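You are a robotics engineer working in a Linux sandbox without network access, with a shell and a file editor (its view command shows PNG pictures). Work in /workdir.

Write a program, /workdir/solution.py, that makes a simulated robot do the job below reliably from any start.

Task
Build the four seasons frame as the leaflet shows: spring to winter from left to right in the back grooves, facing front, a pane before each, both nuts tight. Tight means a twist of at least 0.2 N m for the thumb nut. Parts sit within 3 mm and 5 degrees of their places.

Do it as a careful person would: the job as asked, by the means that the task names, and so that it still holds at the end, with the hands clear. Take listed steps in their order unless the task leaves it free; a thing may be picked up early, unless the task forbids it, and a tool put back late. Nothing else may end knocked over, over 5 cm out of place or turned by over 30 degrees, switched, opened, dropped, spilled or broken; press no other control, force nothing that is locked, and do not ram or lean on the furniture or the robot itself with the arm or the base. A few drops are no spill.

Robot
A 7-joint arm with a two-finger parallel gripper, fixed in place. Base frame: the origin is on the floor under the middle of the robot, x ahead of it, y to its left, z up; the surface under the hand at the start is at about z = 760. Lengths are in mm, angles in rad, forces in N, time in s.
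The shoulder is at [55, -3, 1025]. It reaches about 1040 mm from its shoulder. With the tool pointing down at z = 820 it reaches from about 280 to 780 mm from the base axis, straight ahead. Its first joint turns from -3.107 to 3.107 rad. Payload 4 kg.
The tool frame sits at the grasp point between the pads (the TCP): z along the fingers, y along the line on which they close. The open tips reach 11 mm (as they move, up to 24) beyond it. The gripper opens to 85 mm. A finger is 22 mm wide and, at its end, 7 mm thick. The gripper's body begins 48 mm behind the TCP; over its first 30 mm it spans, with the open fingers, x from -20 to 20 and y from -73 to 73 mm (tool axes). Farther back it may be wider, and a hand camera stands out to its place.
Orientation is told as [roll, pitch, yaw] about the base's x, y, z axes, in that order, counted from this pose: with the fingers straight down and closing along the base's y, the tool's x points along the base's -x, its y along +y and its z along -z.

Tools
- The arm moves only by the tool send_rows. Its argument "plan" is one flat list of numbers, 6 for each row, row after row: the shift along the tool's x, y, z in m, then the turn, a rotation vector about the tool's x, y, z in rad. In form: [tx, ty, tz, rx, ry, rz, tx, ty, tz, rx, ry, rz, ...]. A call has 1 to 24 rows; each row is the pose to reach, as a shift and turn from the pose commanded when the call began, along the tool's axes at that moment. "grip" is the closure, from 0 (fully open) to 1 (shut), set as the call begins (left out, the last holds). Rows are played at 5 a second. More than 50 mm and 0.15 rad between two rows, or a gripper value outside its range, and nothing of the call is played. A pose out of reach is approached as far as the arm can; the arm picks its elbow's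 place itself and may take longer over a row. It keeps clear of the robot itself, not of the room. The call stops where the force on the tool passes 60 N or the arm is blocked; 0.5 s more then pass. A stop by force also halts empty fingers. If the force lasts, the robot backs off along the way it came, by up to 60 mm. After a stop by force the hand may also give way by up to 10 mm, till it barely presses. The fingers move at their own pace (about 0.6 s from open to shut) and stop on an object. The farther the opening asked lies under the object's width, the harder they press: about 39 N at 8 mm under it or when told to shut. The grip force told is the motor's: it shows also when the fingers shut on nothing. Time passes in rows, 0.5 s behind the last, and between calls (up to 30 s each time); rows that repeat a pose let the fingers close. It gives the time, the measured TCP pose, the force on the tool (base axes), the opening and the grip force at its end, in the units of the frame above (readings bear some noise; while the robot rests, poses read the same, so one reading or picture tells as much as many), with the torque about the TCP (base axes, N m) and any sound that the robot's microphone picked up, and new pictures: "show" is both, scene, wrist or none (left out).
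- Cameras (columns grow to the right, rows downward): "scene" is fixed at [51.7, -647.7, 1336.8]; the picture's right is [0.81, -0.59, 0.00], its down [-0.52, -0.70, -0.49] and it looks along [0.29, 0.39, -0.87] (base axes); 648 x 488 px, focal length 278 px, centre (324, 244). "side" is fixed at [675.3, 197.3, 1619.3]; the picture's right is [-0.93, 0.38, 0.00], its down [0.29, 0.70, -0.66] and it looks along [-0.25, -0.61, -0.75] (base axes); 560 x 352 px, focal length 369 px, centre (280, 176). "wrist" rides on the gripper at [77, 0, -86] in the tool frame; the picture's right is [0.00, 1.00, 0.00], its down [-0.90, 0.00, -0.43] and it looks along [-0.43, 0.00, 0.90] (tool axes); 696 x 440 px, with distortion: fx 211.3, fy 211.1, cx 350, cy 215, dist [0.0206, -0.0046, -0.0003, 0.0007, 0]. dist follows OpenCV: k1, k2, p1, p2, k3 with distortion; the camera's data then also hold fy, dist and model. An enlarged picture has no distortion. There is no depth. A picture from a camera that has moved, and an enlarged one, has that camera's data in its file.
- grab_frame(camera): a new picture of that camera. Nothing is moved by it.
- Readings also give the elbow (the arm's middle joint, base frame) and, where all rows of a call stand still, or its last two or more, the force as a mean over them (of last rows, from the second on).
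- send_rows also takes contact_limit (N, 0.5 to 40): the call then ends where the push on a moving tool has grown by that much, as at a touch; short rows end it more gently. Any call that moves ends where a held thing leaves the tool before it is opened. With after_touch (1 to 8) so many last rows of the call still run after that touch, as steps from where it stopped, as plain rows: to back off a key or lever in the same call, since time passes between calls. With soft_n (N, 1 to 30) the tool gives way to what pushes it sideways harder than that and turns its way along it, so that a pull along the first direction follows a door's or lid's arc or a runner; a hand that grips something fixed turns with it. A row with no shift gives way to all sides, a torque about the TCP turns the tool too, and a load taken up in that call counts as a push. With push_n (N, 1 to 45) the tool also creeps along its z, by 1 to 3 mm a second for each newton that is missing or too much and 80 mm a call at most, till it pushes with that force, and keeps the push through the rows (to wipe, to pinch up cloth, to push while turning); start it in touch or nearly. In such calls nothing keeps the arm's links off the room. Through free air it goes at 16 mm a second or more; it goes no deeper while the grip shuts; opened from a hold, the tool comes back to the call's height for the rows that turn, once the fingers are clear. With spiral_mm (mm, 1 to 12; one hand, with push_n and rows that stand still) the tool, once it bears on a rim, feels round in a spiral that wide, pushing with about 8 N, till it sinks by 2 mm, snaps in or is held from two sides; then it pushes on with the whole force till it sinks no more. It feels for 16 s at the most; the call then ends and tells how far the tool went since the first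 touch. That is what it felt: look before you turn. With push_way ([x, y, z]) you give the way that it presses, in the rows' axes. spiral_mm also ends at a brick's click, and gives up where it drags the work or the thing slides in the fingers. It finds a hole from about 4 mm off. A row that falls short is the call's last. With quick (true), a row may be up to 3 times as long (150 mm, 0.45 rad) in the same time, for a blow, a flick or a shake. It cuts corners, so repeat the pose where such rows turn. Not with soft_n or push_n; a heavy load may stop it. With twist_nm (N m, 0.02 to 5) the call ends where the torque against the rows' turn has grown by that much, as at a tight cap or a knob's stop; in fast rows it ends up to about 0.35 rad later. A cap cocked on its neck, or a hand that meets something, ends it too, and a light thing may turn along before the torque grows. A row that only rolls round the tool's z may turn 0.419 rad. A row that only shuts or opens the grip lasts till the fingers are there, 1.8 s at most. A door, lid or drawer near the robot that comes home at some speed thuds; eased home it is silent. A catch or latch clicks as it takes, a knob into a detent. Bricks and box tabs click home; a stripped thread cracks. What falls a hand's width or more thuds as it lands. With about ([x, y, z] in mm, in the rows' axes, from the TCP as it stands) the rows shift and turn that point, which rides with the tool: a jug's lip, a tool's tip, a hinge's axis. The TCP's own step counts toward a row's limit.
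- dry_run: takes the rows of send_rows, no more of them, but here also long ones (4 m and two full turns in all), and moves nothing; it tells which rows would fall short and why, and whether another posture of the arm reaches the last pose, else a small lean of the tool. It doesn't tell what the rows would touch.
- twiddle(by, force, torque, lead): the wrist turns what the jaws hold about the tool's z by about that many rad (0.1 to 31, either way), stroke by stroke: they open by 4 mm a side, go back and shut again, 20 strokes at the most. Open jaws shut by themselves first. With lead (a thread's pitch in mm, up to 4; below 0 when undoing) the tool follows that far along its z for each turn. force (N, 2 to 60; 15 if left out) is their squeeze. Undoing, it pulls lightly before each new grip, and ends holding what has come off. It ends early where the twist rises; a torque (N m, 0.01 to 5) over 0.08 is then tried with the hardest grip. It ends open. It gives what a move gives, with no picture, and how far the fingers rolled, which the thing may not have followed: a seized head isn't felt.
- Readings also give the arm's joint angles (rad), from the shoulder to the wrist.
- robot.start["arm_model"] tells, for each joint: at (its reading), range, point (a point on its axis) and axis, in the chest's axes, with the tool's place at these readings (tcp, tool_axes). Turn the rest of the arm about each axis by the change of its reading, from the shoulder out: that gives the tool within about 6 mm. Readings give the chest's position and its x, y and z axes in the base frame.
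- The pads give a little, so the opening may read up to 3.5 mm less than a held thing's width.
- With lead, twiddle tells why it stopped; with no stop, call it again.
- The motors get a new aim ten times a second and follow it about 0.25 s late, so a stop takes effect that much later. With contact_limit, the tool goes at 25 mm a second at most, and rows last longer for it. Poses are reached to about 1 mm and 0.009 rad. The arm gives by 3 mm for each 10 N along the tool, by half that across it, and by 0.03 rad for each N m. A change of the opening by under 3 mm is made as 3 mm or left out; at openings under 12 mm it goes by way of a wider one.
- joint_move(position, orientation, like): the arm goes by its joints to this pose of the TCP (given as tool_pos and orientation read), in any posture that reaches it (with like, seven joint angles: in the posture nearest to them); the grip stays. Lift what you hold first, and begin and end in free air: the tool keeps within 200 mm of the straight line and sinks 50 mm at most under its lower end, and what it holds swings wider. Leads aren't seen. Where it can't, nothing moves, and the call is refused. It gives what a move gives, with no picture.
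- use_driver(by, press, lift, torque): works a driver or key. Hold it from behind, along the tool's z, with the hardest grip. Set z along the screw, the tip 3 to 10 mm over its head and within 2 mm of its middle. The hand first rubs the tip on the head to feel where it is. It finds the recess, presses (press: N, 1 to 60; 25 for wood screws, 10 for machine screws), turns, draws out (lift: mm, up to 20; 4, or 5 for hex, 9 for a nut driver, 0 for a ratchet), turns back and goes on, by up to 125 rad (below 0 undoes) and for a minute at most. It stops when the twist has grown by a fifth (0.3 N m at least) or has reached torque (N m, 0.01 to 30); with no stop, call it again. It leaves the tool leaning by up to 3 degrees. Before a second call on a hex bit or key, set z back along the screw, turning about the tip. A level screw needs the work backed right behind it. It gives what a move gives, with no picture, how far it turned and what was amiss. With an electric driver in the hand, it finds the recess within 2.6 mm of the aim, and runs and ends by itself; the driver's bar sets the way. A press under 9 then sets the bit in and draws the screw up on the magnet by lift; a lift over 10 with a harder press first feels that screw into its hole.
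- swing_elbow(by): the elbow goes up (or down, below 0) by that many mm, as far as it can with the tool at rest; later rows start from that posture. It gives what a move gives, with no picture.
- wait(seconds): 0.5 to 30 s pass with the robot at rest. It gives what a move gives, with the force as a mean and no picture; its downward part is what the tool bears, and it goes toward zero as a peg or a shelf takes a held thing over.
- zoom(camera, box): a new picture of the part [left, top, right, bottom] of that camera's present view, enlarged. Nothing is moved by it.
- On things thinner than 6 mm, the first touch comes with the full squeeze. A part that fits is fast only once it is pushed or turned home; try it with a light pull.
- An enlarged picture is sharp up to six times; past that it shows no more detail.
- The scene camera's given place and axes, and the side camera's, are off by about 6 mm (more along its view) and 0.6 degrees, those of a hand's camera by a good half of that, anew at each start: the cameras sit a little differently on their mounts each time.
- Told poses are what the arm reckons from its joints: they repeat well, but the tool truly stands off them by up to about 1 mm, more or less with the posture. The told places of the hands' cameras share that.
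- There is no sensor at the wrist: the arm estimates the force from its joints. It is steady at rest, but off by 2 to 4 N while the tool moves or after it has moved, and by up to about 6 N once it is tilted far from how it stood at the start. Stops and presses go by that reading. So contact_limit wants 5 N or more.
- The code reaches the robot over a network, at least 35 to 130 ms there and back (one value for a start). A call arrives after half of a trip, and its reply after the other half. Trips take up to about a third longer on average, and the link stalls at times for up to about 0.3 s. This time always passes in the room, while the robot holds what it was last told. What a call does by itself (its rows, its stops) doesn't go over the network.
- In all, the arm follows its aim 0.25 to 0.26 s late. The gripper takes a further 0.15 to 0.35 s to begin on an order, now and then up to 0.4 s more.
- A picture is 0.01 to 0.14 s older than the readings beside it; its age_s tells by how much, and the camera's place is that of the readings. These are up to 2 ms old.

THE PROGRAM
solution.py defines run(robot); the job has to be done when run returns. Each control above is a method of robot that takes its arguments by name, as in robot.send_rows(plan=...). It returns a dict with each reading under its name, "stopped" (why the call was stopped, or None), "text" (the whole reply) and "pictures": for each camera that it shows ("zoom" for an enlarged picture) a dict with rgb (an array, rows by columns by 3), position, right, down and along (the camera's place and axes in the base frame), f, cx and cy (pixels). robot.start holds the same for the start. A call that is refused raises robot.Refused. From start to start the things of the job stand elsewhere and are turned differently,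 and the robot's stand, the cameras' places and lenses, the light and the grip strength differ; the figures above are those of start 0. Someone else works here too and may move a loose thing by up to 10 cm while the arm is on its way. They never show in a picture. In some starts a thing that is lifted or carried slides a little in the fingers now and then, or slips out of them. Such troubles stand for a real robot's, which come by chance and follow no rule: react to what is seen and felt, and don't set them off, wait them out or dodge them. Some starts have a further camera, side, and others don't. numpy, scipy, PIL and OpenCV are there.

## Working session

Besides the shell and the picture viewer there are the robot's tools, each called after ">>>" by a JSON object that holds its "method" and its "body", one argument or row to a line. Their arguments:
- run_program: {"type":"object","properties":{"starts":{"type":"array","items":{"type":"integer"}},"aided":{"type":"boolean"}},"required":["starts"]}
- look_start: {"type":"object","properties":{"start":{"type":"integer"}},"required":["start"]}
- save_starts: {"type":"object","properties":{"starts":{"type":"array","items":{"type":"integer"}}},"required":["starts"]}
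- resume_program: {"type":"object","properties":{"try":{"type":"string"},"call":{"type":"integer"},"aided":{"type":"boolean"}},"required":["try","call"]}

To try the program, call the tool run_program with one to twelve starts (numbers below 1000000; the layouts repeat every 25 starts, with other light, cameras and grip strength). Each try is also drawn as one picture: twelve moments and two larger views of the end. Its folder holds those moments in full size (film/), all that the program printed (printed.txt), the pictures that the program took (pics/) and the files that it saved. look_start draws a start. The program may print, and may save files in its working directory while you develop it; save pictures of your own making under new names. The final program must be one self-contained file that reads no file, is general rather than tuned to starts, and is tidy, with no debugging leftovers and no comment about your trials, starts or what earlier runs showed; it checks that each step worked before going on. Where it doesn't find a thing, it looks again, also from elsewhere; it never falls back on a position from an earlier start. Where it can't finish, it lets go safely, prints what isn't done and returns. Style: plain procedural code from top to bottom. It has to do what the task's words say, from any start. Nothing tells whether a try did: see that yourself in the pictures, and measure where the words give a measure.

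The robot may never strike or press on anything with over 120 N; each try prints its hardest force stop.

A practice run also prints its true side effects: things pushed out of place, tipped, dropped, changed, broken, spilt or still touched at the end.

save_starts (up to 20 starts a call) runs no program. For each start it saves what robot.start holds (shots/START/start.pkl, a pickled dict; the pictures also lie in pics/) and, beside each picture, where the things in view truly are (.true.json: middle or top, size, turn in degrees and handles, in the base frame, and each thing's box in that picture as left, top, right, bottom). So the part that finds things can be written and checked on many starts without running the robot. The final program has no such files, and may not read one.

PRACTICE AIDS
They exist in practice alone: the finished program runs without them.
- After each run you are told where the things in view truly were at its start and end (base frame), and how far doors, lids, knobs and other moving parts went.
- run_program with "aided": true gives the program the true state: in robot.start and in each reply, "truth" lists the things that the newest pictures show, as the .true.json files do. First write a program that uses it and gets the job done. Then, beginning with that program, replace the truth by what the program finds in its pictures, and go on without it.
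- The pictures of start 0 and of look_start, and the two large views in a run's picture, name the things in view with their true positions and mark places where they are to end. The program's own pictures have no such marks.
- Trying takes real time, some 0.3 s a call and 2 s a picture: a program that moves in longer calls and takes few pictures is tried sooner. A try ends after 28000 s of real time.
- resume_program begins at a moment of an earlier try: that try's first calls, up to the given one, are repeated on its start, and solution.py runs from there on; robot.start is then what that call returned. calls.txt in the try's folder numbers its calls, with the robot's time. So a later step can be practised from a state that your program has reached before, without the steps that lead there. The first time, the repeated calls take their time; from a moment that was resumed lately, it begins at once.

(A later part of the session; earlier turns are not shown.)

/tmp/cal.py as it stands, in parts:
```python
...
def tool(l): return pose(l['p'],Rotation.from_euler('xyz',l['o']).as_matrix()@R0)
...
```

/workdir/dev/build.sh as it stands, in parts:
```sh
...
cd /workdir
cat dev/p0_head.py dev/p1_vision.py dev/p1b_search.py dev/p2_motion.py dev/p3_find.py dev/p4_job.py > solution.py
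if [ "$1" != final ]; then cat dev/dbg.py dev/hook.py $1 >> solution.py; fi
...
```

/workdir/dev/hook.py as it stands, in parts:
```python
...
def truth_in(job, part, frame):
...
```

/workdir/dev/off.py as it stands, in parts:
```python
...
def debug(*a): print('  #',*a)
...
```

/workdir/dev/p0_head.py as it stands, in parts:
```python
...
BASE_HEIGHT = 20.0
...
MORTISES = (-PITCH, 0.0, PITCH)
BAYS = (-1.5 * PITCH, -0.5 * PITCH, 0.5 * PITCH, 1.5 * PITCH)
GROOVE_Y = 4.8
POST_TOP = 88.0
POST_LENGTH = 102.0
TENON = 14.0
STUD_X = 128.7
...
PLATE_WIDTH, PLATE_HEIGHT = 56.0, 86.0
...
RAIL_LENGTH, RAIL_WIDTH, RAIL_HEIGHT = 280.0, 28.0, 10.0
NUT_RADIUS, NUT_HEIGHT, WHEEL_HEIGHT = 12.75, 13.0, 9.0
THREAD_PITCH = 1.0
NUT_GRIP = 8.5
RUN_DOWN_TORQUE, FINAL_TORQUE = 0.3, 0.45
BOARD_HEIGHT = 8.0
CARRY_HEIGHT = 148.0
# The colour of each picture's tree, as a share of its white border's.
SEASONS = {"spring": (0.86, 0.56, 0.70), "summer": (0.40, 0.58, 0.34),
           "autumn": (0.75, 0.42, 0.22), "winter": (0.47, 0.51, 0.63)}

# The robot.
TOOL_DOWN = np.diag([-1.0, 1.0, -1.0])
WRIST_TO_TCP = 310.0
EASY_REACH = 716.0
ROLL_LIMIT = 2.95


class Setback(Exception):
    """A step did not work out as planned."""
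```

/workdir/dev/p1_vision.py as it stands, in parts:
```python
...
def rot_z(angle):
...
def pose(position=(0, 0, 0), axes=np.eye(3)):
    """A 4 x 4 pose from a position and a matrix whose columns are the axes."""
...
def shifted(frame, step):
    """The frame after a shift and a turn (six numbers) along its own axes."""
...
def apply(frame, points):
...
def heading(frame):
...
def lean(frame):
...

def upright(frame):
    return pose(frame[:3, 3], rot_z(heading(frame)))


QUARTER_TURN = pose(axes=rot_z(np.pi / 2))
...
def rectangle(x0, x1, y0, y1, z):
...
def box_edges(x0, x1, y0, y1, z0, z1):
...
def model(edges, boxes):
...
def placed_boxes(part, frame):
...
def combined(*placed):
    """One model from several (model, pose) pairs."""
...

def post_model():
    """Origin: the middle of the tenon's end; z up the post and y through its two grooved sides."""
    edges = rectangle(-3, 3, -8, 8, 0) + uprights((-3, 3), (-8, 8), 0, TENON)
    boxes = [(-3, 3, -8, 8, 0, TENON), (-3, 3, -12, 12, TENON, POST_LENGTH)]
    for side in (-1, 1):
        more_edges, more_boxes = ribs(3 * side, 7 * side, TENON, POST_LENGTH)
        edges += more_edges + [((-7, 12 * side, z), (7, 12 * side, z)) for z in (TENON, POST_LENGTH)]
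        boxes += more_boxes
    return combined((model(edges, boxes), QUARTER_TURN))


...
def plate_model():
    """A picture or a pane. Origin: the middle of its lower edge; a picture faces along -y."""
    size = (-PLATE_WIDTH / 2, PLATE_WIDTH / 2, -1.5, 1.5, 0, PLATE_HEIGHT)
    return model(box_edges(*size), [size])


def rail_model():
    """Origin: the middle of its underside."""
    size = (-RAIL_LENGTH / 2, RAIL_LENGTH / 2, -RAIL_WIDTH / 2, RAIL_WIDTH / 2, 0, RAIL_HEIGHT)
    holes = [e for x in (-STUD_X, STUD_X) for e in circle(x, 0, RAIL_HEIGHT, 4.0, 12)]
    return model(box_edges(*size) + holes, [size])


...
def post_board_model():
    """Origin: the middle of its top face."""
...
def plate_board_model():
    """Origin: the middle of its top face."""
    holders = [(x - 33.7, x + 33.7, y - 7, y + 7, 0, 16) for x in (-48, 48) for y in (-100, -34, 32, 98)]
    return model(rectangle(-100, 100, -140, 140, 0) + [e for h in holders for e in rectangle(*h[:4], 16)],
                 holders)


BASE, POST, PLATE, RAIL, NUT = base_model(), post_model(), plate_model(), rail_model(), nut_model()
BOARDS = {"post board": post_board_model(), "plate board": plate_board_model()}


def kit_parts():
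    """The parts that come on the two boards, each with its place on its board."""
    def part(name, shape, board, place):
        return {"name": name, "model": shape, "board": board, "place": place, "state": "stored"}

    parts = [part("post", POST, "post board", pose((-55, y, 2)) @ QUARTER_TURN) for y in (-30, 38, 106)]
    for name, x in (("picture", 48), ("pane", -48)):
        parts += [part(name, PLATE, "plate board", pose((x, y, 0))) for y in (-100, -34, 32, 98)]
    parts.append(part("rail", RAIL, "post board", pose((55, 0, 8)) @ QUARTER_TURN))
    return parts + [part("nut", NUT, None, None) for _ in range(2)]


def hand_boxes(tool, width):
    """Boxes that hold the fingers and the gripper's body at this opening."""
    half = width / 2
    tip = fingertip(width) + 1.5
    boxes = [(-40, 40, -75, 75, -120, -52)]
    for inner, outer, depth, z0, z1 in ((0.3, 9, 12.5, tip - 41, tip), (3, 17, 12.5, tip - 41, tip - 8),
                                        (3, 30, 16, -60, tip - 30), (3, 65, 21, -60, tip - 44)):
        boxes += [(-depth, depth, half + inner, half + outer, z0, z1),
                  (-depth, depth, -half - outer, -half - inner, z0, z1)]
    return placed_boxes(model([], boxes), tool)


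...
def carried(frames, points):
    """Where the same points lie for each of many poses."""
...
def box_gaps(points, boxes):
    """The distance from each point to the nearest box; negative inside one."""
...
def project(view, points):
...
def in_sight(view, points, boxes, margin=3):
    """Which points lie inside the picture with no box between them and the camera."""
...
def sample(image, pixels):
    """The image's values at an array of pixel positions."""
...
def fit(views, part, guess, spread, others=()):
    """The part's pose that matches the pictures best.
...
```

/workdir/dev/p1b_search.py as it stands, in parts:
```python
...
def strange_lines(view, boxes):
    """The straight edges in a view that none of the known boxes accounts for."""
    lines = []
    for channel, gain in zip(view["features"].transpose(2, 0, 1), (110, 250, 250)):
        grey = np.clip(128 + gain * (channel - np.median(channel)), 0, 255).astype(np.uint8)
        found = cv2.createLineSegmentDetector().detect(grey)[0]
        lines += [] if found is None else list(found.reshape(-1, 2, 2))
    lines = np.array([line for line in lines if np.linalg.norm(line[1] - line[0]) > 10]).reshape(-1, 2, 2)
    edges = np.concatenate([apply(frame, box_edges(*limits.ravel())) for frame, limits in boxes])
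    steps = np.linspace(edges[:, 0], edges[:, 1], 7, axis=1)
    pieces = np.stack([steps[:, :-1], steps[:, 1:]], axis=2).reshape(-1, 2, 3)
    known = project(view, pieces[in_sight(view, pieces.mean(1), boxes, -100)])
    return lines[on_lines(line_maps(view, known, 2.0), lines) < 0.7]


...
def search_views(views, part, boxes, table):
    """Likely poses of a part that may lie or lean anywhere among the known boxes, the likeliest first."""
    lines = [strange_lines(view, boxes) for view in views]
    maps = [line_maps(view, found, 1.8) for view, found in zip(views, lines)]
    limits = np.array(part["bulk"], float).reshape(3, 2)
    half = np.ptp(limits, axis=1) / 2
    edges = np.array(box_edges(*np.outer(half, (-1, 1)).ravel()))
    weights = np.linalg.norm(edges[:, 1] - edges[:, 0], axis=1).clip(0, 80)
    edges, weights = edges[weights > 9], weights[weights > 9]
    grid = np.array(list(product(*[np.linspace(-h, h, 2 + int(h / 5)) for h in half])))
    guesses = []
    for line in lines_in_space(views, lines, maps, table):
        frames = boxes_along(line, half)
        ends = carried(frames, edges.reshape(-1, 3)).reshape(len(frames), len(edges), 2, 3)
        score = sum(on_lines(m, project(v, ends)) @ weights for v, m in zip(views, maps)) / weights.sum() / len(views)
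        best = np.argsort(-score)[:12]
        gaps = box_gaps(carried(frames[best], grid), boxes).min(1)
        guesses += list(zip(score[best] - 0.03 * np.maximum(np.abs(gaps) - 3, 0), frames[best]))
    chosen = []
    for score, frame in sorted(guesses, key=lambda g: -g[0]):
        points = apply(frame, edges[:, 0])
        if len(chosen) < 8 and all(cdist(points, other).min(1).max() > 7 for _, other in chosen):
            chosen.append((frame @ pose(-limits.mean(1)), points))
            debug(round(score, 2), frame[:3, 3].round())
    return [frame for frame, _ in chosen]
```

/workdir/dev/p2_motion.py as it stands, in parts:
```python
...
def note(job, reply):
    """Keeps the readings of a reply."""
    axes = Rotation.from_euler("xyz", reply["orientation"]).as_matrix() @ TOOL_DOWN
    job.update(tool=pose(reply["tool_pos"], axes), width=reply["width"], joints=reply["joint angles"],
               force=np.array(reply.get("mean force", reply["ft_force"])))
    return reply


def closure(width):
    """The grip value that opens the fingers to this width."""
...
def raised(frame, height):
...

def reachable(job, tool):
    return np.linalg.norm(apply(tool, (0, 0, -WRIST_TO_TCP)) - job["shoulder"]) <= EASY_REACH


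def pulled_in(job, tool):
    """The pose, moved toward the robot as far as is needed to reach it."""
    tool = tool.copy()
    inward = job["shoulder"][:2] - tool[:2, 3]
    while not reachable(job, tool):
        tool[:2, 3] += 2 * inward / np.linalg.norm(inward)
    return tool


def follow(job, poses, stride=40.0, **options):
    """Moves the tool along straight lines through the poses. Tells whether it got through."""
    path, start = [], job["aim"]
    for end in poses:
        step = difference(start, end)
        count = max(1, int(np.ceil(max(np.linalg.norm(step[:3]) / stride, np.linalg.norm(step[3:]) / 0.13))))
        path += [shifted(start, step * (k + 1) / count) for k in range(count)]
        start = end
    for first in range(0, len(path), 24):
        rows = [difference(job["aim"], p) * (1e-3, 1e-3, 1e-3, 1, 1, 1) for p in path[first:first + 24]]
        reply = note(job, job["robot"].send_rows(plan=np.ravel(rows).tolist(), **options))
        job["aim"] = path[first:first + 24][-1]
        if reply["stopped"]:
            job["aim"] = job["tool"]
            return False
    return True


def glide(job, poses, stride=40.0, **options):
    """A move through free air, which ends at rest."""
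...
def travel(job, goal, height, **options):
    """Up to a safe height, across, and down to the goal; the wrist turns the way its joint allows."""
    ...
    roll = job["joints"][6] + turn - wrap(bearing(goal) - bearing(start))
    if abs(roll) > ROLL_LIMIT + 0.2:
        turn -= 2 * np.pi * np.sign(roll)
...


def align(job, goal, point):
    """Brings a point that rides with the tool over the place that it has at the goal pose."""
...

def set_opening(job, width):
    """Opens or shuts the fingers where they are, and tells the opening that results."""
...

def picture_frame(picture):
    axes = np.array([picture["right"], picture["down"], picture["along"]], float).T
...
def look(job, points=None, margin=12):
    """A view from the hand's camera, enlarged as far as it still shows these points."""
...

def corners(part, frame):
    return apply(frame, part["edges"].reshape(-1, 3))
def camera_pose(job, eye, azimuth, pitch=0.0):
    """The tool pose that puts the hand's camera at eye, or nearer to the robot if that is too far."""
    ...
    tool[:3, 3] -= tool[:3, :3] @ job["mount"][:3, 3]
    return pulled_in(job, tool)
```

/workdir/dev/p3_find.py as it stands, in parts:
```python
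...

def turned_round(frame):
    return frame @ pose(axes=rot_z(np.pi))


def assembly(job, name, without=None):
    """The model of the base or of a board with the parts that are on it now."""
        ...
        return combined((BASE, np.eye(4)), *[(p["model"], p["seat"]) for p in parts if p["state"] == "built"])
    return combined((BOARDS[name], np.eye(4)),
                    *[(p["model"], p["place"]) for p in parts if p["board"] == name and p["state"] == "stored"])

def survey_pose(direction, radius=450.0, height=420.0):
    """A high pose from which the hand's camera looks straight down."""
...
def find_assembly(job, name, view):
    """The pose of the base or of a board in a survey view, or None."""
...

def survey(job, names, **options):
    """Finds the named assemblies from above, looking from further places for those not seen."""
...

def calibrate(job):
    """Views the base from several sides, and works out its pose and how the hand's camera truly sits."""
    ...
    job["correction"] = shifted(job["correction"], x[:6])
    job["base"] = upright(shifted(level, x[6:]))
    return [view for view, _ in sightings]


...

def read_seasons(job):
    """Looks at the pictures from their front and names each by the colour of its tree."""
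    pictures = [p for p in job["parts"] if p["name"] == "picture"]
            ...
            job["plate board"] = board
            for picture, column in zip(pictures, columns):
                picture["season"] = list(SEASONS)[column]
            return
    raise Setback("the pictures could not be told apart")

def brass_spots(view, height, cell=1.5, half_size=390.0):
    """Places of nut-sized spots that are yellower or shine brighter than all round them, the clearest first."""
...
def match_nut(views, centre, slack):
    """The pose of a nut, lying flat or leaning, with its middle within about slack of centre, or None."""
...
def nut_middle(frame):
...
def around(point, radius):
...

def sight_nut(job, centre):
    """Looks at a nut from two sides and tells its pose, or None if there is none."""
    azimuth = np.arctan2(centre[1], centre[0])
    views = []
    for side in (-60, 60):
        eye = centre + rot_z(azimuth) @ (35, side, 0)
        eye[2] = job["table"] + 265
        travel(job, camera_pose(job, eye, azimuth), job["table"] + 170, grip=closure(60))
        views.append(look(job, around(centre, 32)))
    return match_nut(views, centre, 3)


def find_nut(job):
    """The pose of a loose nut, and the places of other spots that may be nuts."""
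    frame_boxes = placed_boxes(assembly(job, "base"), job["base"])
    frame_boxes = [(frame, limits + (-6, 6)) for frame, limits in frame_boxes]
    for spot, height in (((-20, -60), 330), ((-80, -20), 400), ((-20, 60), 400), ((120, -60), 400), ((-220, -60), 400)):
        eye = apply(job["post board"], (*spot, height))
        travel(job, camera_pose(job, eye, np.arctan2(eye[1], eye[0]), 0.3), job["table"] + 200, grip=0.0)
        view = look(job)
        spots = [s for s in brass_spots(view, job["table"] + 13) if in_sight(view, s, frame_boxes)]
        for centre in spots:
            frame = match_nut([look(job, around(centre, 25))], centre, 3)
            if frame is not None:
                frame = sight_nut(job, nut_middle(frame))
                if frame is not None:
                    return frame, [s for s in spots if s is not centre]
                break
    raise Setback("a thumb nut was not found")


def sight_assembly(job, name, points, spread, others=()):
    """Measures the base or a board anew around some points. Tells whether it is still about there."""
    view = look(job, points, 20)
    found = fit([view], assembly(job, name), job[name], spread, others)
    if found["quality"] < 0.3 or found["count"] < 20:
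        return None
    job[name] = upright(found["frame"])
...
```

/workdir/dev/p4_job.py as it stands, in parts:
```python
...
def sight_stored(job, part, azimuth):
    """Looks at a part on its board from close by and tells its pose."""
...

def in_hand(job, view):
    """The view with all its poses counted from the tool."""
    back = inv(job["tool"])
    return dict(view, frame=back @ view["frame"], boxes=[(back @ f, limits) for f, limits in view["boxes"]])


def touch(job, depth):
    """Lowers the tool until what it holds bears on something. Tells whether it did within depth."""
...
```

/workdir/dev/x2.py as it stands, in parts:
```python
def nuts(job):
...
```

```bash
cd /workdir; python3 - <<'E'
def edit(p, pairs):
    s=open(p).read()
    for a,b in pairs:
        if isinstance(a,tuple):
            i=s.index(a[0]); j=s.index(a[1],i) if a[1] else len(s); s=s[:i]+b+s[j:]
        else:
            assert a in s,(p,a); s=s.replace(a,b)
    open(p,'w').write(s)
edit('dev/p0_head.py',[
(('# The robot.','class Setback'),'''# The robot.
TOOL_DOWN = np.diag([-1.0, 1.0, -1.0])
UPPER_ARM, FOREARM, WRIST_TO_TCP = 420.8, 314.4, 310.0
NEAR_REACH, EASY_REACH, FULL_REACH = 290.0, 716.0, 724.0
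BEND_LIMIT, ROLL_LIMIT = 1.9, 3.15
PLAY, APPROACH = 12.0, 45.0


'''),
('CARRY_HEIGHT = 148.0\n','HOLDER_HEIGHT = 16.0\nCARRY_HEIGHT, SWING_HEIGHT = 148.0, 290.0\n')])
edit('dev/p1_vision.py',[
('''def upright(frame):''','''def turned_round(frame):
    return frame @ pose(axes=rot_z(np.pi))


def upright(frame):'''),
('''def post_model():''','''def with_grips(shape, bulk, *grips):
    """Adds what is needed to find and handle a loose part.

    bulk is its main box, and its twins are the half turns that leave that box where it is. Each grip tells an axis
    to close along, the width there, points to grip at, and how far at least the fingertips have to pass them.
    """
    limits = np.array(bulk, float).reshape(3, 2)
    middle = pose(limits.mean(1))
    twins = [middle @ np.diag([x, y, x * y, 1]) @ inv(middle) for x, y in ((1, 1), (-1, -1), (1, -1), (-1, 1))]
    return dict(shape, bulk=limits, twins=twins, grips=grips)


def post_model():'''),
('''    return combined((model(edges, boxes), QUARTER_TURN))
''','''    points = [(0, 0, z) for z in (36, 58, 74, 88)]
    return with_grips(combined((model(edges, boxes), QUARTER_TURN)), (-12, 12, -7, 7, TENON, POST_LENGTH),
                      (0, 24, points, -2), (1, 14, points, -2))
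'''),
('''    return model(box_edges(*size), [size])
''','''    return with_grips(model(box_edges(*size), [size]), size,
                      (0, PLATE_WIDTH, [(0, 0, z) for z in (14, 28, 43, 58, 72)], 2.7),
                      (1, 3, [(x, 0, z) for x in (-14, 0, 14) for z in (14, 72)], 0))
'''),
('''    return model(box_edges(*size) + holes, [size])
''','''    points = [(x, 0, RAIL_HEIGHT / 2) for x in range(-90, 91, 30)]
    return with_grips(model(box_edges(*size) + holes, [size]), size,
                      (1, RAIL_WIDTH, points, 3.5), (2, RAIL_HEIGHT, points, 0))
'''),
('''for x in (-48, 48) for y in (-100, -34, 32, 98)]
    return model(rectangle(-100, 100, -140, 140, 0) + [e for h in holders for e in rectangle(*h[:4], 16)],
                 holders)''','''for x in (-48, 48) for y in (-100, -34, 32, 98)]
    return model(rectangle(-100, 100, -140, 140, 0) + [e for h in holders for e in rectangle(*h[:4], HOLDER_HEIGHT)],
                 holders + [(-100, 100, -140, 140, -BOARD_HEIGHT, 0)])'''),
('y - 7, y + 7, 0, 16)','y - 7, y + 7, 0, HOLDER_HEIGHT)'),
(('def kit_parts():','def hand_boxes'),'''def kit_parts():
    """The loose parts in the leaflet's order, each with its place on its board and its seat in the frame."""
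    def part(name, shape, board, place, seat):
        return {"name": name, "model": shape, "board": board, "place": place, "seat": seat, "state": "stored",
                "tried": []}

    rows = (-100, -34, 32, 98)
    parts = [part("post", POST, "post board", pose((-55, y, 2)) @ QUARTER_TURN, pose((x, 0, -TENON)) @ QUARTER_TURN)
             for y, x in zip((-30, 38, 106), MORTISES)]
    parts += [part("picture", PLATE, "plate board", pose((48, y, 0)), None) for y in rows]
    parts += [part("pane", PLATE, "plate board", pose((-48, y, 0)), pose((x, -GROOVE_Y, 0)))
              for y, x in zip(rows, BAYS[::-1])]
    parts.append(part("rail", RAIL, "post board", pose((55, 0, 8)) @ QUARTER_TURN, pose((0, 0, POST_TOP))))
    return parts + [part("nut", NUT, None, None, pose((x, 0, NUT_TOP))) for x in (STUD_X, -STUD_X)]


'''),
])
edit('dev/p0_head.py',[('THREAD_PITCH = 1.0\n','NUT_TOP = POST_TOP + RAIL_HEIGHT + NUT_HEIGHT\nTHREAD_PITCH = 1.0\n')])
edit('dev/p1b_search.py',[('''    limits = np.array(part["bulk"], float).reshape(3, 2)
''','''    limits = part["bulk"]
'''),
('''        if len(chosen) < 8 and all(cdist(points, other).min(1).max() > 7 for _, other in chosen):
            chosen.append((frame @ pose(-limits.mean(1)), points))
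            debug(round(score, 2), frame[:3, 3].round())
''','''        if len(chosen) < 4 and score > 0.3 and all(cdist(points, other).min(1).max() > 7 for _, other in chosen):
            chosen.append((frame @ pose(-limits.mean(1)), points))
            debug(round(score, 2), frame[:3, 3].round())
'''),
('''    edges = np.concatenate([apply(frame, box_edges(*limits.ravel())) for frame, limits in boxes])
''','''    edges = np.concatenate([apply(frame, box_edges(*limits.ravel())) for frame, limits in boxes])
''')])
edit('dev/p2_motion.py',[
('''    """Keeps the readings of a reply."""''','''    """Keeps the readings of a reply, and makes sure that what the fingers held is still in them."""'''),
('''    job.update(tool=pose(reply["tool_pos"], axes), width=reply["width"], joints=reply["joint angles"],
               force=np.array(reply.get("mean force", reply["ft_force"])))
''','''    job.update(tool=pose(reply["tool_pos"], axes), width=reply["width"], joints=reply["joint angles"])
    if job["held"] is not None and (job["width"] < job["hold width"] - 2.2 or "left the tool" in str(reply["stopped"])):
        job["part"]["last seen"] = job["tool"] @ job["held"]
        job["held"] = None
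        raise Setback("a %s slipped out of the fingers" % job["part"]["name"])
'''),
(('def reachable(','def follow('),'''def arm_span(job, tools):
    """For each tool pose, the line from the shoulder to the wrist."""
    return carried(tools, np.array([[0, 0, -WRIST_TO_TCP]]))[:, 0] - job["shoulder"]


def workable(job, tools, reach=EASY_REACH):
    """Which tool poses the arm can take with its elbow up."""
    tools, arm = np.asarray(tools), arm_span(job, tools)
    span, level = np.linalg.norm(arm, axis=1), np.linalg.norm(arm[:, :2], axis=1)
    dip = np.arctan2(-arm[:, 2], level) + np.arccos(
        np.clip((FOREARM ** 2 + span ** 2 - UPPER_ARM ** 2) / (2 * FOREARM * span), -1, 1))
    forearm = np.c_[arm[:, :2] * (np.cos(dip) / level)[:, None], -np.sin(dip)]
    return ((span > NEAR_REACH) & (span < reach) & (tools[:, 2, 2] < 0.1)
            & (np.sum(forearm * tools[:, :3, 2], axis=1) > np.cos(BEND_LIMIT)))


def within_reach(job, tool):
    """The pose, shifted toward or away from the robot as far as is needed to reach it."""
    arm = arm_span(job, [tool])[0]
    level = np.linalg.norm(arm[:2])
    wanted = np.clip(level, *np.sqrt(np.maximum(np.square([NEAR_REACH, EASY_REACH]) - arm[2] ** 2, 0)))
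    return pose((*arm[:2] * (wanted / level - 1), 0)) @ tool


'''),
('ROLL_LIMIT + 0.2','ROLL_LIMIT'),
('''def align(job''','''def move_joints(job, goal):
    """Goes to a pose in free air by the arm's joints, and ends in its natural posture."""
    arm = arm_span(job, [goal])[0]
    angles = Rotation.from_matrix(goal[:3, :3] @ TOOL_DOWN).as_euler("xyz")
    like = [float(np.arctan2(arm[1], arm[0])), 0.3, 0, 1.8, 0, float(1.2 - 1.7 * lean(goal @ pose(axes=TOOL_DOWN))), 0]
    reply = note(job, job["robot"].joint_move(position=goal[:3, 3].tolist(), orientation=angles.tolist(), like=like))
    job["aim"] = job["tool"] if reply["stopped"] else goal
    if reply["stopped"]:
        raise Setback("the arm was stopped on its way")


def swing(job, goal):
    """Rises high above the table and there goes over the goal, in the goal's attitude."""
    start, end = (within_reach(job, raised(p, job["table"] + SWING_HEIGHT - p[2, 3])) for p in (job["aim"], goal))
    glide(job, [within_reach(job, raised(job["aim"], np.clip(start[2, 3] - job["aim"][2, 3], 0, 60))), start])
    move_joints(job, end)


def align(job'''),
('''def picture_frame(''','''def release(job, width):
    """Lets go of what the fingers hold."""
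    job["part"]["last seen"] = job["tool"] @ job["held"]
    job["held"] = None
    set_opening(job, width)


def touch(job, depth):
    """Lowers the tool until what it holds bears on something. Tells whether it did within depth."""
    floor = job["aim"][2, 3] - depth
    while not follow(job, [raised(job["aim"], floor - job["aim"][2, 3])], 1.5, contact_limit=6):
        start = job["tool"][2, 3]
        follow(job, [raised(job["aim"], -2)] * 2)
        if job["tool"][2, 3] > start - 1.1:
            return True
    return False


def picture_frame('''),
('''def corners(part''','''def in_hand(job, view):
    """The view with all its poses counted from the tool."""
    back = inv(job["tool"])
    return dict(view, frame=back @ view["frame"], boxes=[(back @ f, limits) for f, limits in view["boxes"]])


def corners(part'''),
('''    return pulled_in(job, tool)
''','''    return within_reach(job, tool)


def look_around(job, points, offsets, height, pitch):
    """Views of some points from above, from eyes that are offset from their middle (outward, leftward)."""
    middle = np.mean(points, axis=0)
    azimuth = np.arctan2(middle[1], middle[0])
    views = []
    for outward, leftward in offsets:
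        eye = np.r_[middle[:2], job["table"]] + rot_z(azimuth) @ (outward, leftward, height)
        travel(job, camera_pose(job, eye, azimuth, pitch), job["table"] + 175, grip=0.0)
        views.append(look(job, points))
    return views
'''),
])
s=open('dev/p2_motion.py').read().replace('pulled_in','within_reach'); open('dev/p2_motion.py','w').write(s)
edit('dev/p3_find.py',[
(('def turned_round(','def assembly('),''),
('''def survey_pose(''','''def known_boxes(job, without=None):
    """The boxes of the table, and of the base and the boards with all that is on them."""
    table = (job["base"], np.array([(-700, 700), (-400, 600), (-BASE_HEIGHT - 40, -BASE_HEIGHT)]))
    return [table] + [box for name in ASSEMBLIES for box in placed_boxes(assembly(job, name, without), job[name])]


def survey_pose('''),
(('def survey(job','def calibrate('),'''def survey(job):
    """Finds the base and the boards from above, looking from further places for those not seen."""
    missing = list(ASSEMBLIES)
    for direction, radius in ((-0.75, 450), (-0.35, 480), (-1.15, 480), (-0.75, 350), (0.05, 450), (-1.5, 450)):
        travel(job, survey_pose(direction, radius), job["table"] + 260, grip=0.0)
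        view = look(job)
        for name in list(missing):
            frame = find_assembly(job, name, view)
            if frame is not None:
                reversed_ = name in job and frame[:2, 0] @ job[name][:2, 0] < 0
                job[name] = turned_round(frame) if reversed_ else frame
                missing.remove(name)
        if not missing:
            return
    raise Setback("the %s was not found" % " and the ".join(missing))


def sight_assembly(job, name, views, spread, others=()):
    """Measures the base or a board anew in some views. Tells whether it is still about where it was."""
    found = fit(views, assembly(job, name), job[name], spread, others)
    if found["quality"] > 0.3 and found["count"] > 20:
        job[name] = upright(found["frame"])
        return True
    return False


'''),
('''    job["base"] = upright(shifted(level, x[6:]))
    return [view for view, _ in sightings]
''','''    job["base"] = upright(shifted(level, x[6:]))
'''),
('''def read_seasons(job):
    """Looks at the pictures from their front and names each by the colour of its tree."""''','''def face_print(view, frame, boxes):
    """The colours on a grid over a picture's face, and which of them the view shows."""
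    points = apply(frame, [(x, -1.6, z) for x in range(-26, 27, 2) for z in range(24, 85, 2)])
    seen = in_sight(view, points, list(boxes) + placed_boxes(PLATE, frame))
    return sample(view["features"], project(view, points)), seen


def likeness(part, views, frame, boxes):
    """How well, up to 1, the views show a picture's face with the picture in this pose."""
    best = 0.0
    for view in views:
        colours, seen = face_print(view, frame, boxes)
        if seen.mean() > 0.4:
            first, second = (c[seen] - c[seen].mean(0) for c in (colours, part["print"]))
            best = max(best, np.sum(first * second) / (np.linalg.norm(first) * np.linalg.norm(second) + 1e-6))
    return best


def read_seasons(job):
    """Looks at the pictures from their front, names each by the colour of its tree and gives it its seat."""'''),
('''            for picture, column in zip(pictures, columns):
                picture["season"] = list(SEASONS)[column]
''','''            for picture, frame, column in zip(pictures, frames, columns):
                picture.update(season=list(SEASONS)[column], seat=pose((BAYS[column], GROOVE_Y, 0)))
                picture["print"] = face_print(view, frame, [])[0]
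'''),
('''def brass_spots(''','''def sight_stored(job, part):
    """Looks at a part on its board from close by and tells its pose."""
    name = part["board"]
    frame = facing_out(job[name] @ part["place"]) if part["name"] == "rail" else job[name] @ part["place"]
    eye = np.r_[apply(frame, (50, -45, 0))[:2], job["table"] + 270]
    travel(job, camera_pose(job, eye, heading(frame)), job["table"] + 165, grip=closure(50))
    view = look(job, corners(part["model"], frame), 30)
    place = inv(job[name]) @ frame
    if not sight_assembly(job, name, [view], (4, 4, 2, 0.002, 0.002, 0.012)):
        raise Setback("the %s is not where it was" % name)
    part.update({"state": "loose", "last seen": job[name] @ place})
    found = fit([view], part["model"], part["last seen"], (0.7, 0.5, 0.4, 0.015, 0.004, 0.01), known_boxes(job))
    return found["frame"] if found["quality"] > 0.3 else find_loose(job, part)


def facing_out(frame):
    """The pose, turned round if need be, so that its x axis leads away from the robot."""
    return frame if frame[:2, 0] @ frame[:2, 3] > 0 else turned_round(frame)


def twin_of(part, views, frame, boxes):
    """Among the poses that look alike in outline, the one that a part most likely has."""
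    frames = [frame @ twin for twin in part["model"]["twins"]]
    if part["name"] == "post":
        return frame
    if part["name"] != "picture":
        return max(frames, key=lambda f: f[2, 2])
    scores = [likeness(part, views, f, boxes) for f in frames]
    debug('likeness', np.round(scores, 2))
    if max(scores) > 0.5:
        return frames[np.argmax(scores)]
    eye = np.mean([view["frame"][:3, 3] for view in views], axis=0)
    hidden = [f for f in frames if apply(inv(f), eye)[1] >= 0]
    return min(hidden, key=lambda f: np.linalg.norm((f - part["last seen"])[:2, 3]) + f[2, 3])


def sight_loose(job, part, guesses):
    """Looks closely where a loose part is thought to be and tells its pose, or None if it isn't there."""
    shape = part["model"]
    views = look_around(job, corners(shape, guesses[0]), ((-60, -70), (-60, 70), (60, 0)), 290, 0.2)
    boxes = known_boxes(job)
    sizes = np.ptp(shape["bulk"], axis=1)
    spread = np.r_[2, 2, 4, np.where(sizes == sizes.max(), 0.08, 3 / sizes.max())]
    twins = shape["twins"][::2] if part["name"] == "post" else shape["twins"][:1]
    found = max((fit(views, shape, guess @ twin, spread, boxes) for guess in guesses for twin in twins),
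                key=lambda f: f["quality"] * (f["count"] > 40))
    found = fit(views, shape, found["frame"], spread / 3, boxes)
    if found["quality"] < 0.42 or found["count"] <= 40:
        return None
    return twin_of(part, views, found["frame"], boxes)


def find_loose(job, part):
    """The pose of a part that is out of its place: it is sought where it was last, then all over the work."""
    frame = sight_loose(job, part, [part["last seen"]]) if part.pop("set down", False) else None
    spots = [part["last seen"][:3, 3]] + [apply(job["base"], (x, y, 0)) for y in (-40, 130) for x in (0, -270, 270)]
    while frame is None:
        if not spots:
            raise Setback("a %s was not found" % part["name"])
        zone = np.r_[spots.pop(0)[:2], job["table"] + 20] + [(x, y, 0) for x in (-130, 130) for y in (-130, 130)]
        views = look_around(job, zone, ((-120, -110), (-120, 110), (10, 0)), 350, 0.44)
        for name in ASSEMBLIES:
            sight_assembly(job, name, views, (4, 4, 1, 0.002, 0.002, 0.012))
        guesses = search_views(views, part["model"], known_boxes(job), job["table"])
        frame = sight_loose(job, part, guesses) if guesses else None
    part["last seen"] = frame
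    debug('found', part['name'], truth_in(job, part, frame))
    return frame


def brass_spots('''),
(('def sight_nut(',None),'''def sight_nut(job, centre):
    """Looks at a nut from two sides and tells its pose, or None if there is none."""
    height = max(265, centre[2] - job["table"] + 170)
    return match_nut(look_around(job, around(centre, 22), ((35, -60), (35, 60)), height, 0.0), centre, 3)


def nut_spots(job, view):
    """Where the middles of loose nuts may be: on the table, a board, the base or the rail."""
    boxes, eye = known_boxes(job), view["frame"][:3, 3]
    studs = apply(job["base"], [(x, 0, 0) for x in (-STUD_X, STUD_X)])
    spots = []
    for spot in brass_spots(view, job["table"] + 13):
        for height in (NUT_TOP + BASE_HEIGHT - 3, BASE_HEIGHT + 9, 13):
            centre = eye + (spot - eye) * (eye[2] - job["table"] - height) / (eye[2] - spot[2])
            if box_gaps(centre - (0, 0, 13), boxes) < 1 and in_sight(view, centre, boxes):
                if cdist([centre[:2]], studs[:, :2]).min() > 12:
                    spots.append(centre)
                break
    return spots


def find_nut(job):
    """The pose of a loose nut, and the places of other spots that may be nuts."""
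    eyes = [apply(job["post board"], spot) for spot in ((-20, -60, 330), (-80, -20, 400), (-20, 60, 400))]
    eyes += [apply(job["base"], (x, y, 380)) for x, y in ((80, -90), (80, 90), (-150, -90), (-150, 90), (420, -60))]
    for eye in eyes:
        travel(job, camera_pose(job, eye, np.arctan2(eye[1], eye[0]), 0.3), job["table"] + 200, grip=0.0)
        spots = nut_spots(job, look(job))
        for centre in spots:
            frame = match_nut([look(job, around(centre, 25))], centre, 3)
            if frame is not None:
                frame = sight_nut(job, nut_middle(frame))
                if frame is not None:
                    return frame, [s for s in spots if s is not centre]
                break
    raise Setback("a thumb nut was not found")
'''),
])
edit('dev/p1_vision.py',[('''BOARDS = {"post board": post_board_model(), "plate board": plate_board_model()}
''','''ASSEMBLIES = {"base": BASE, "post board": post_board_model(), "plate board": plate_board_model()}
''')])
edit('dev/p3_find.py',[('BOARDS[name]','ASSEMBLIES[name]')])
E
```

```text
(no output)
```

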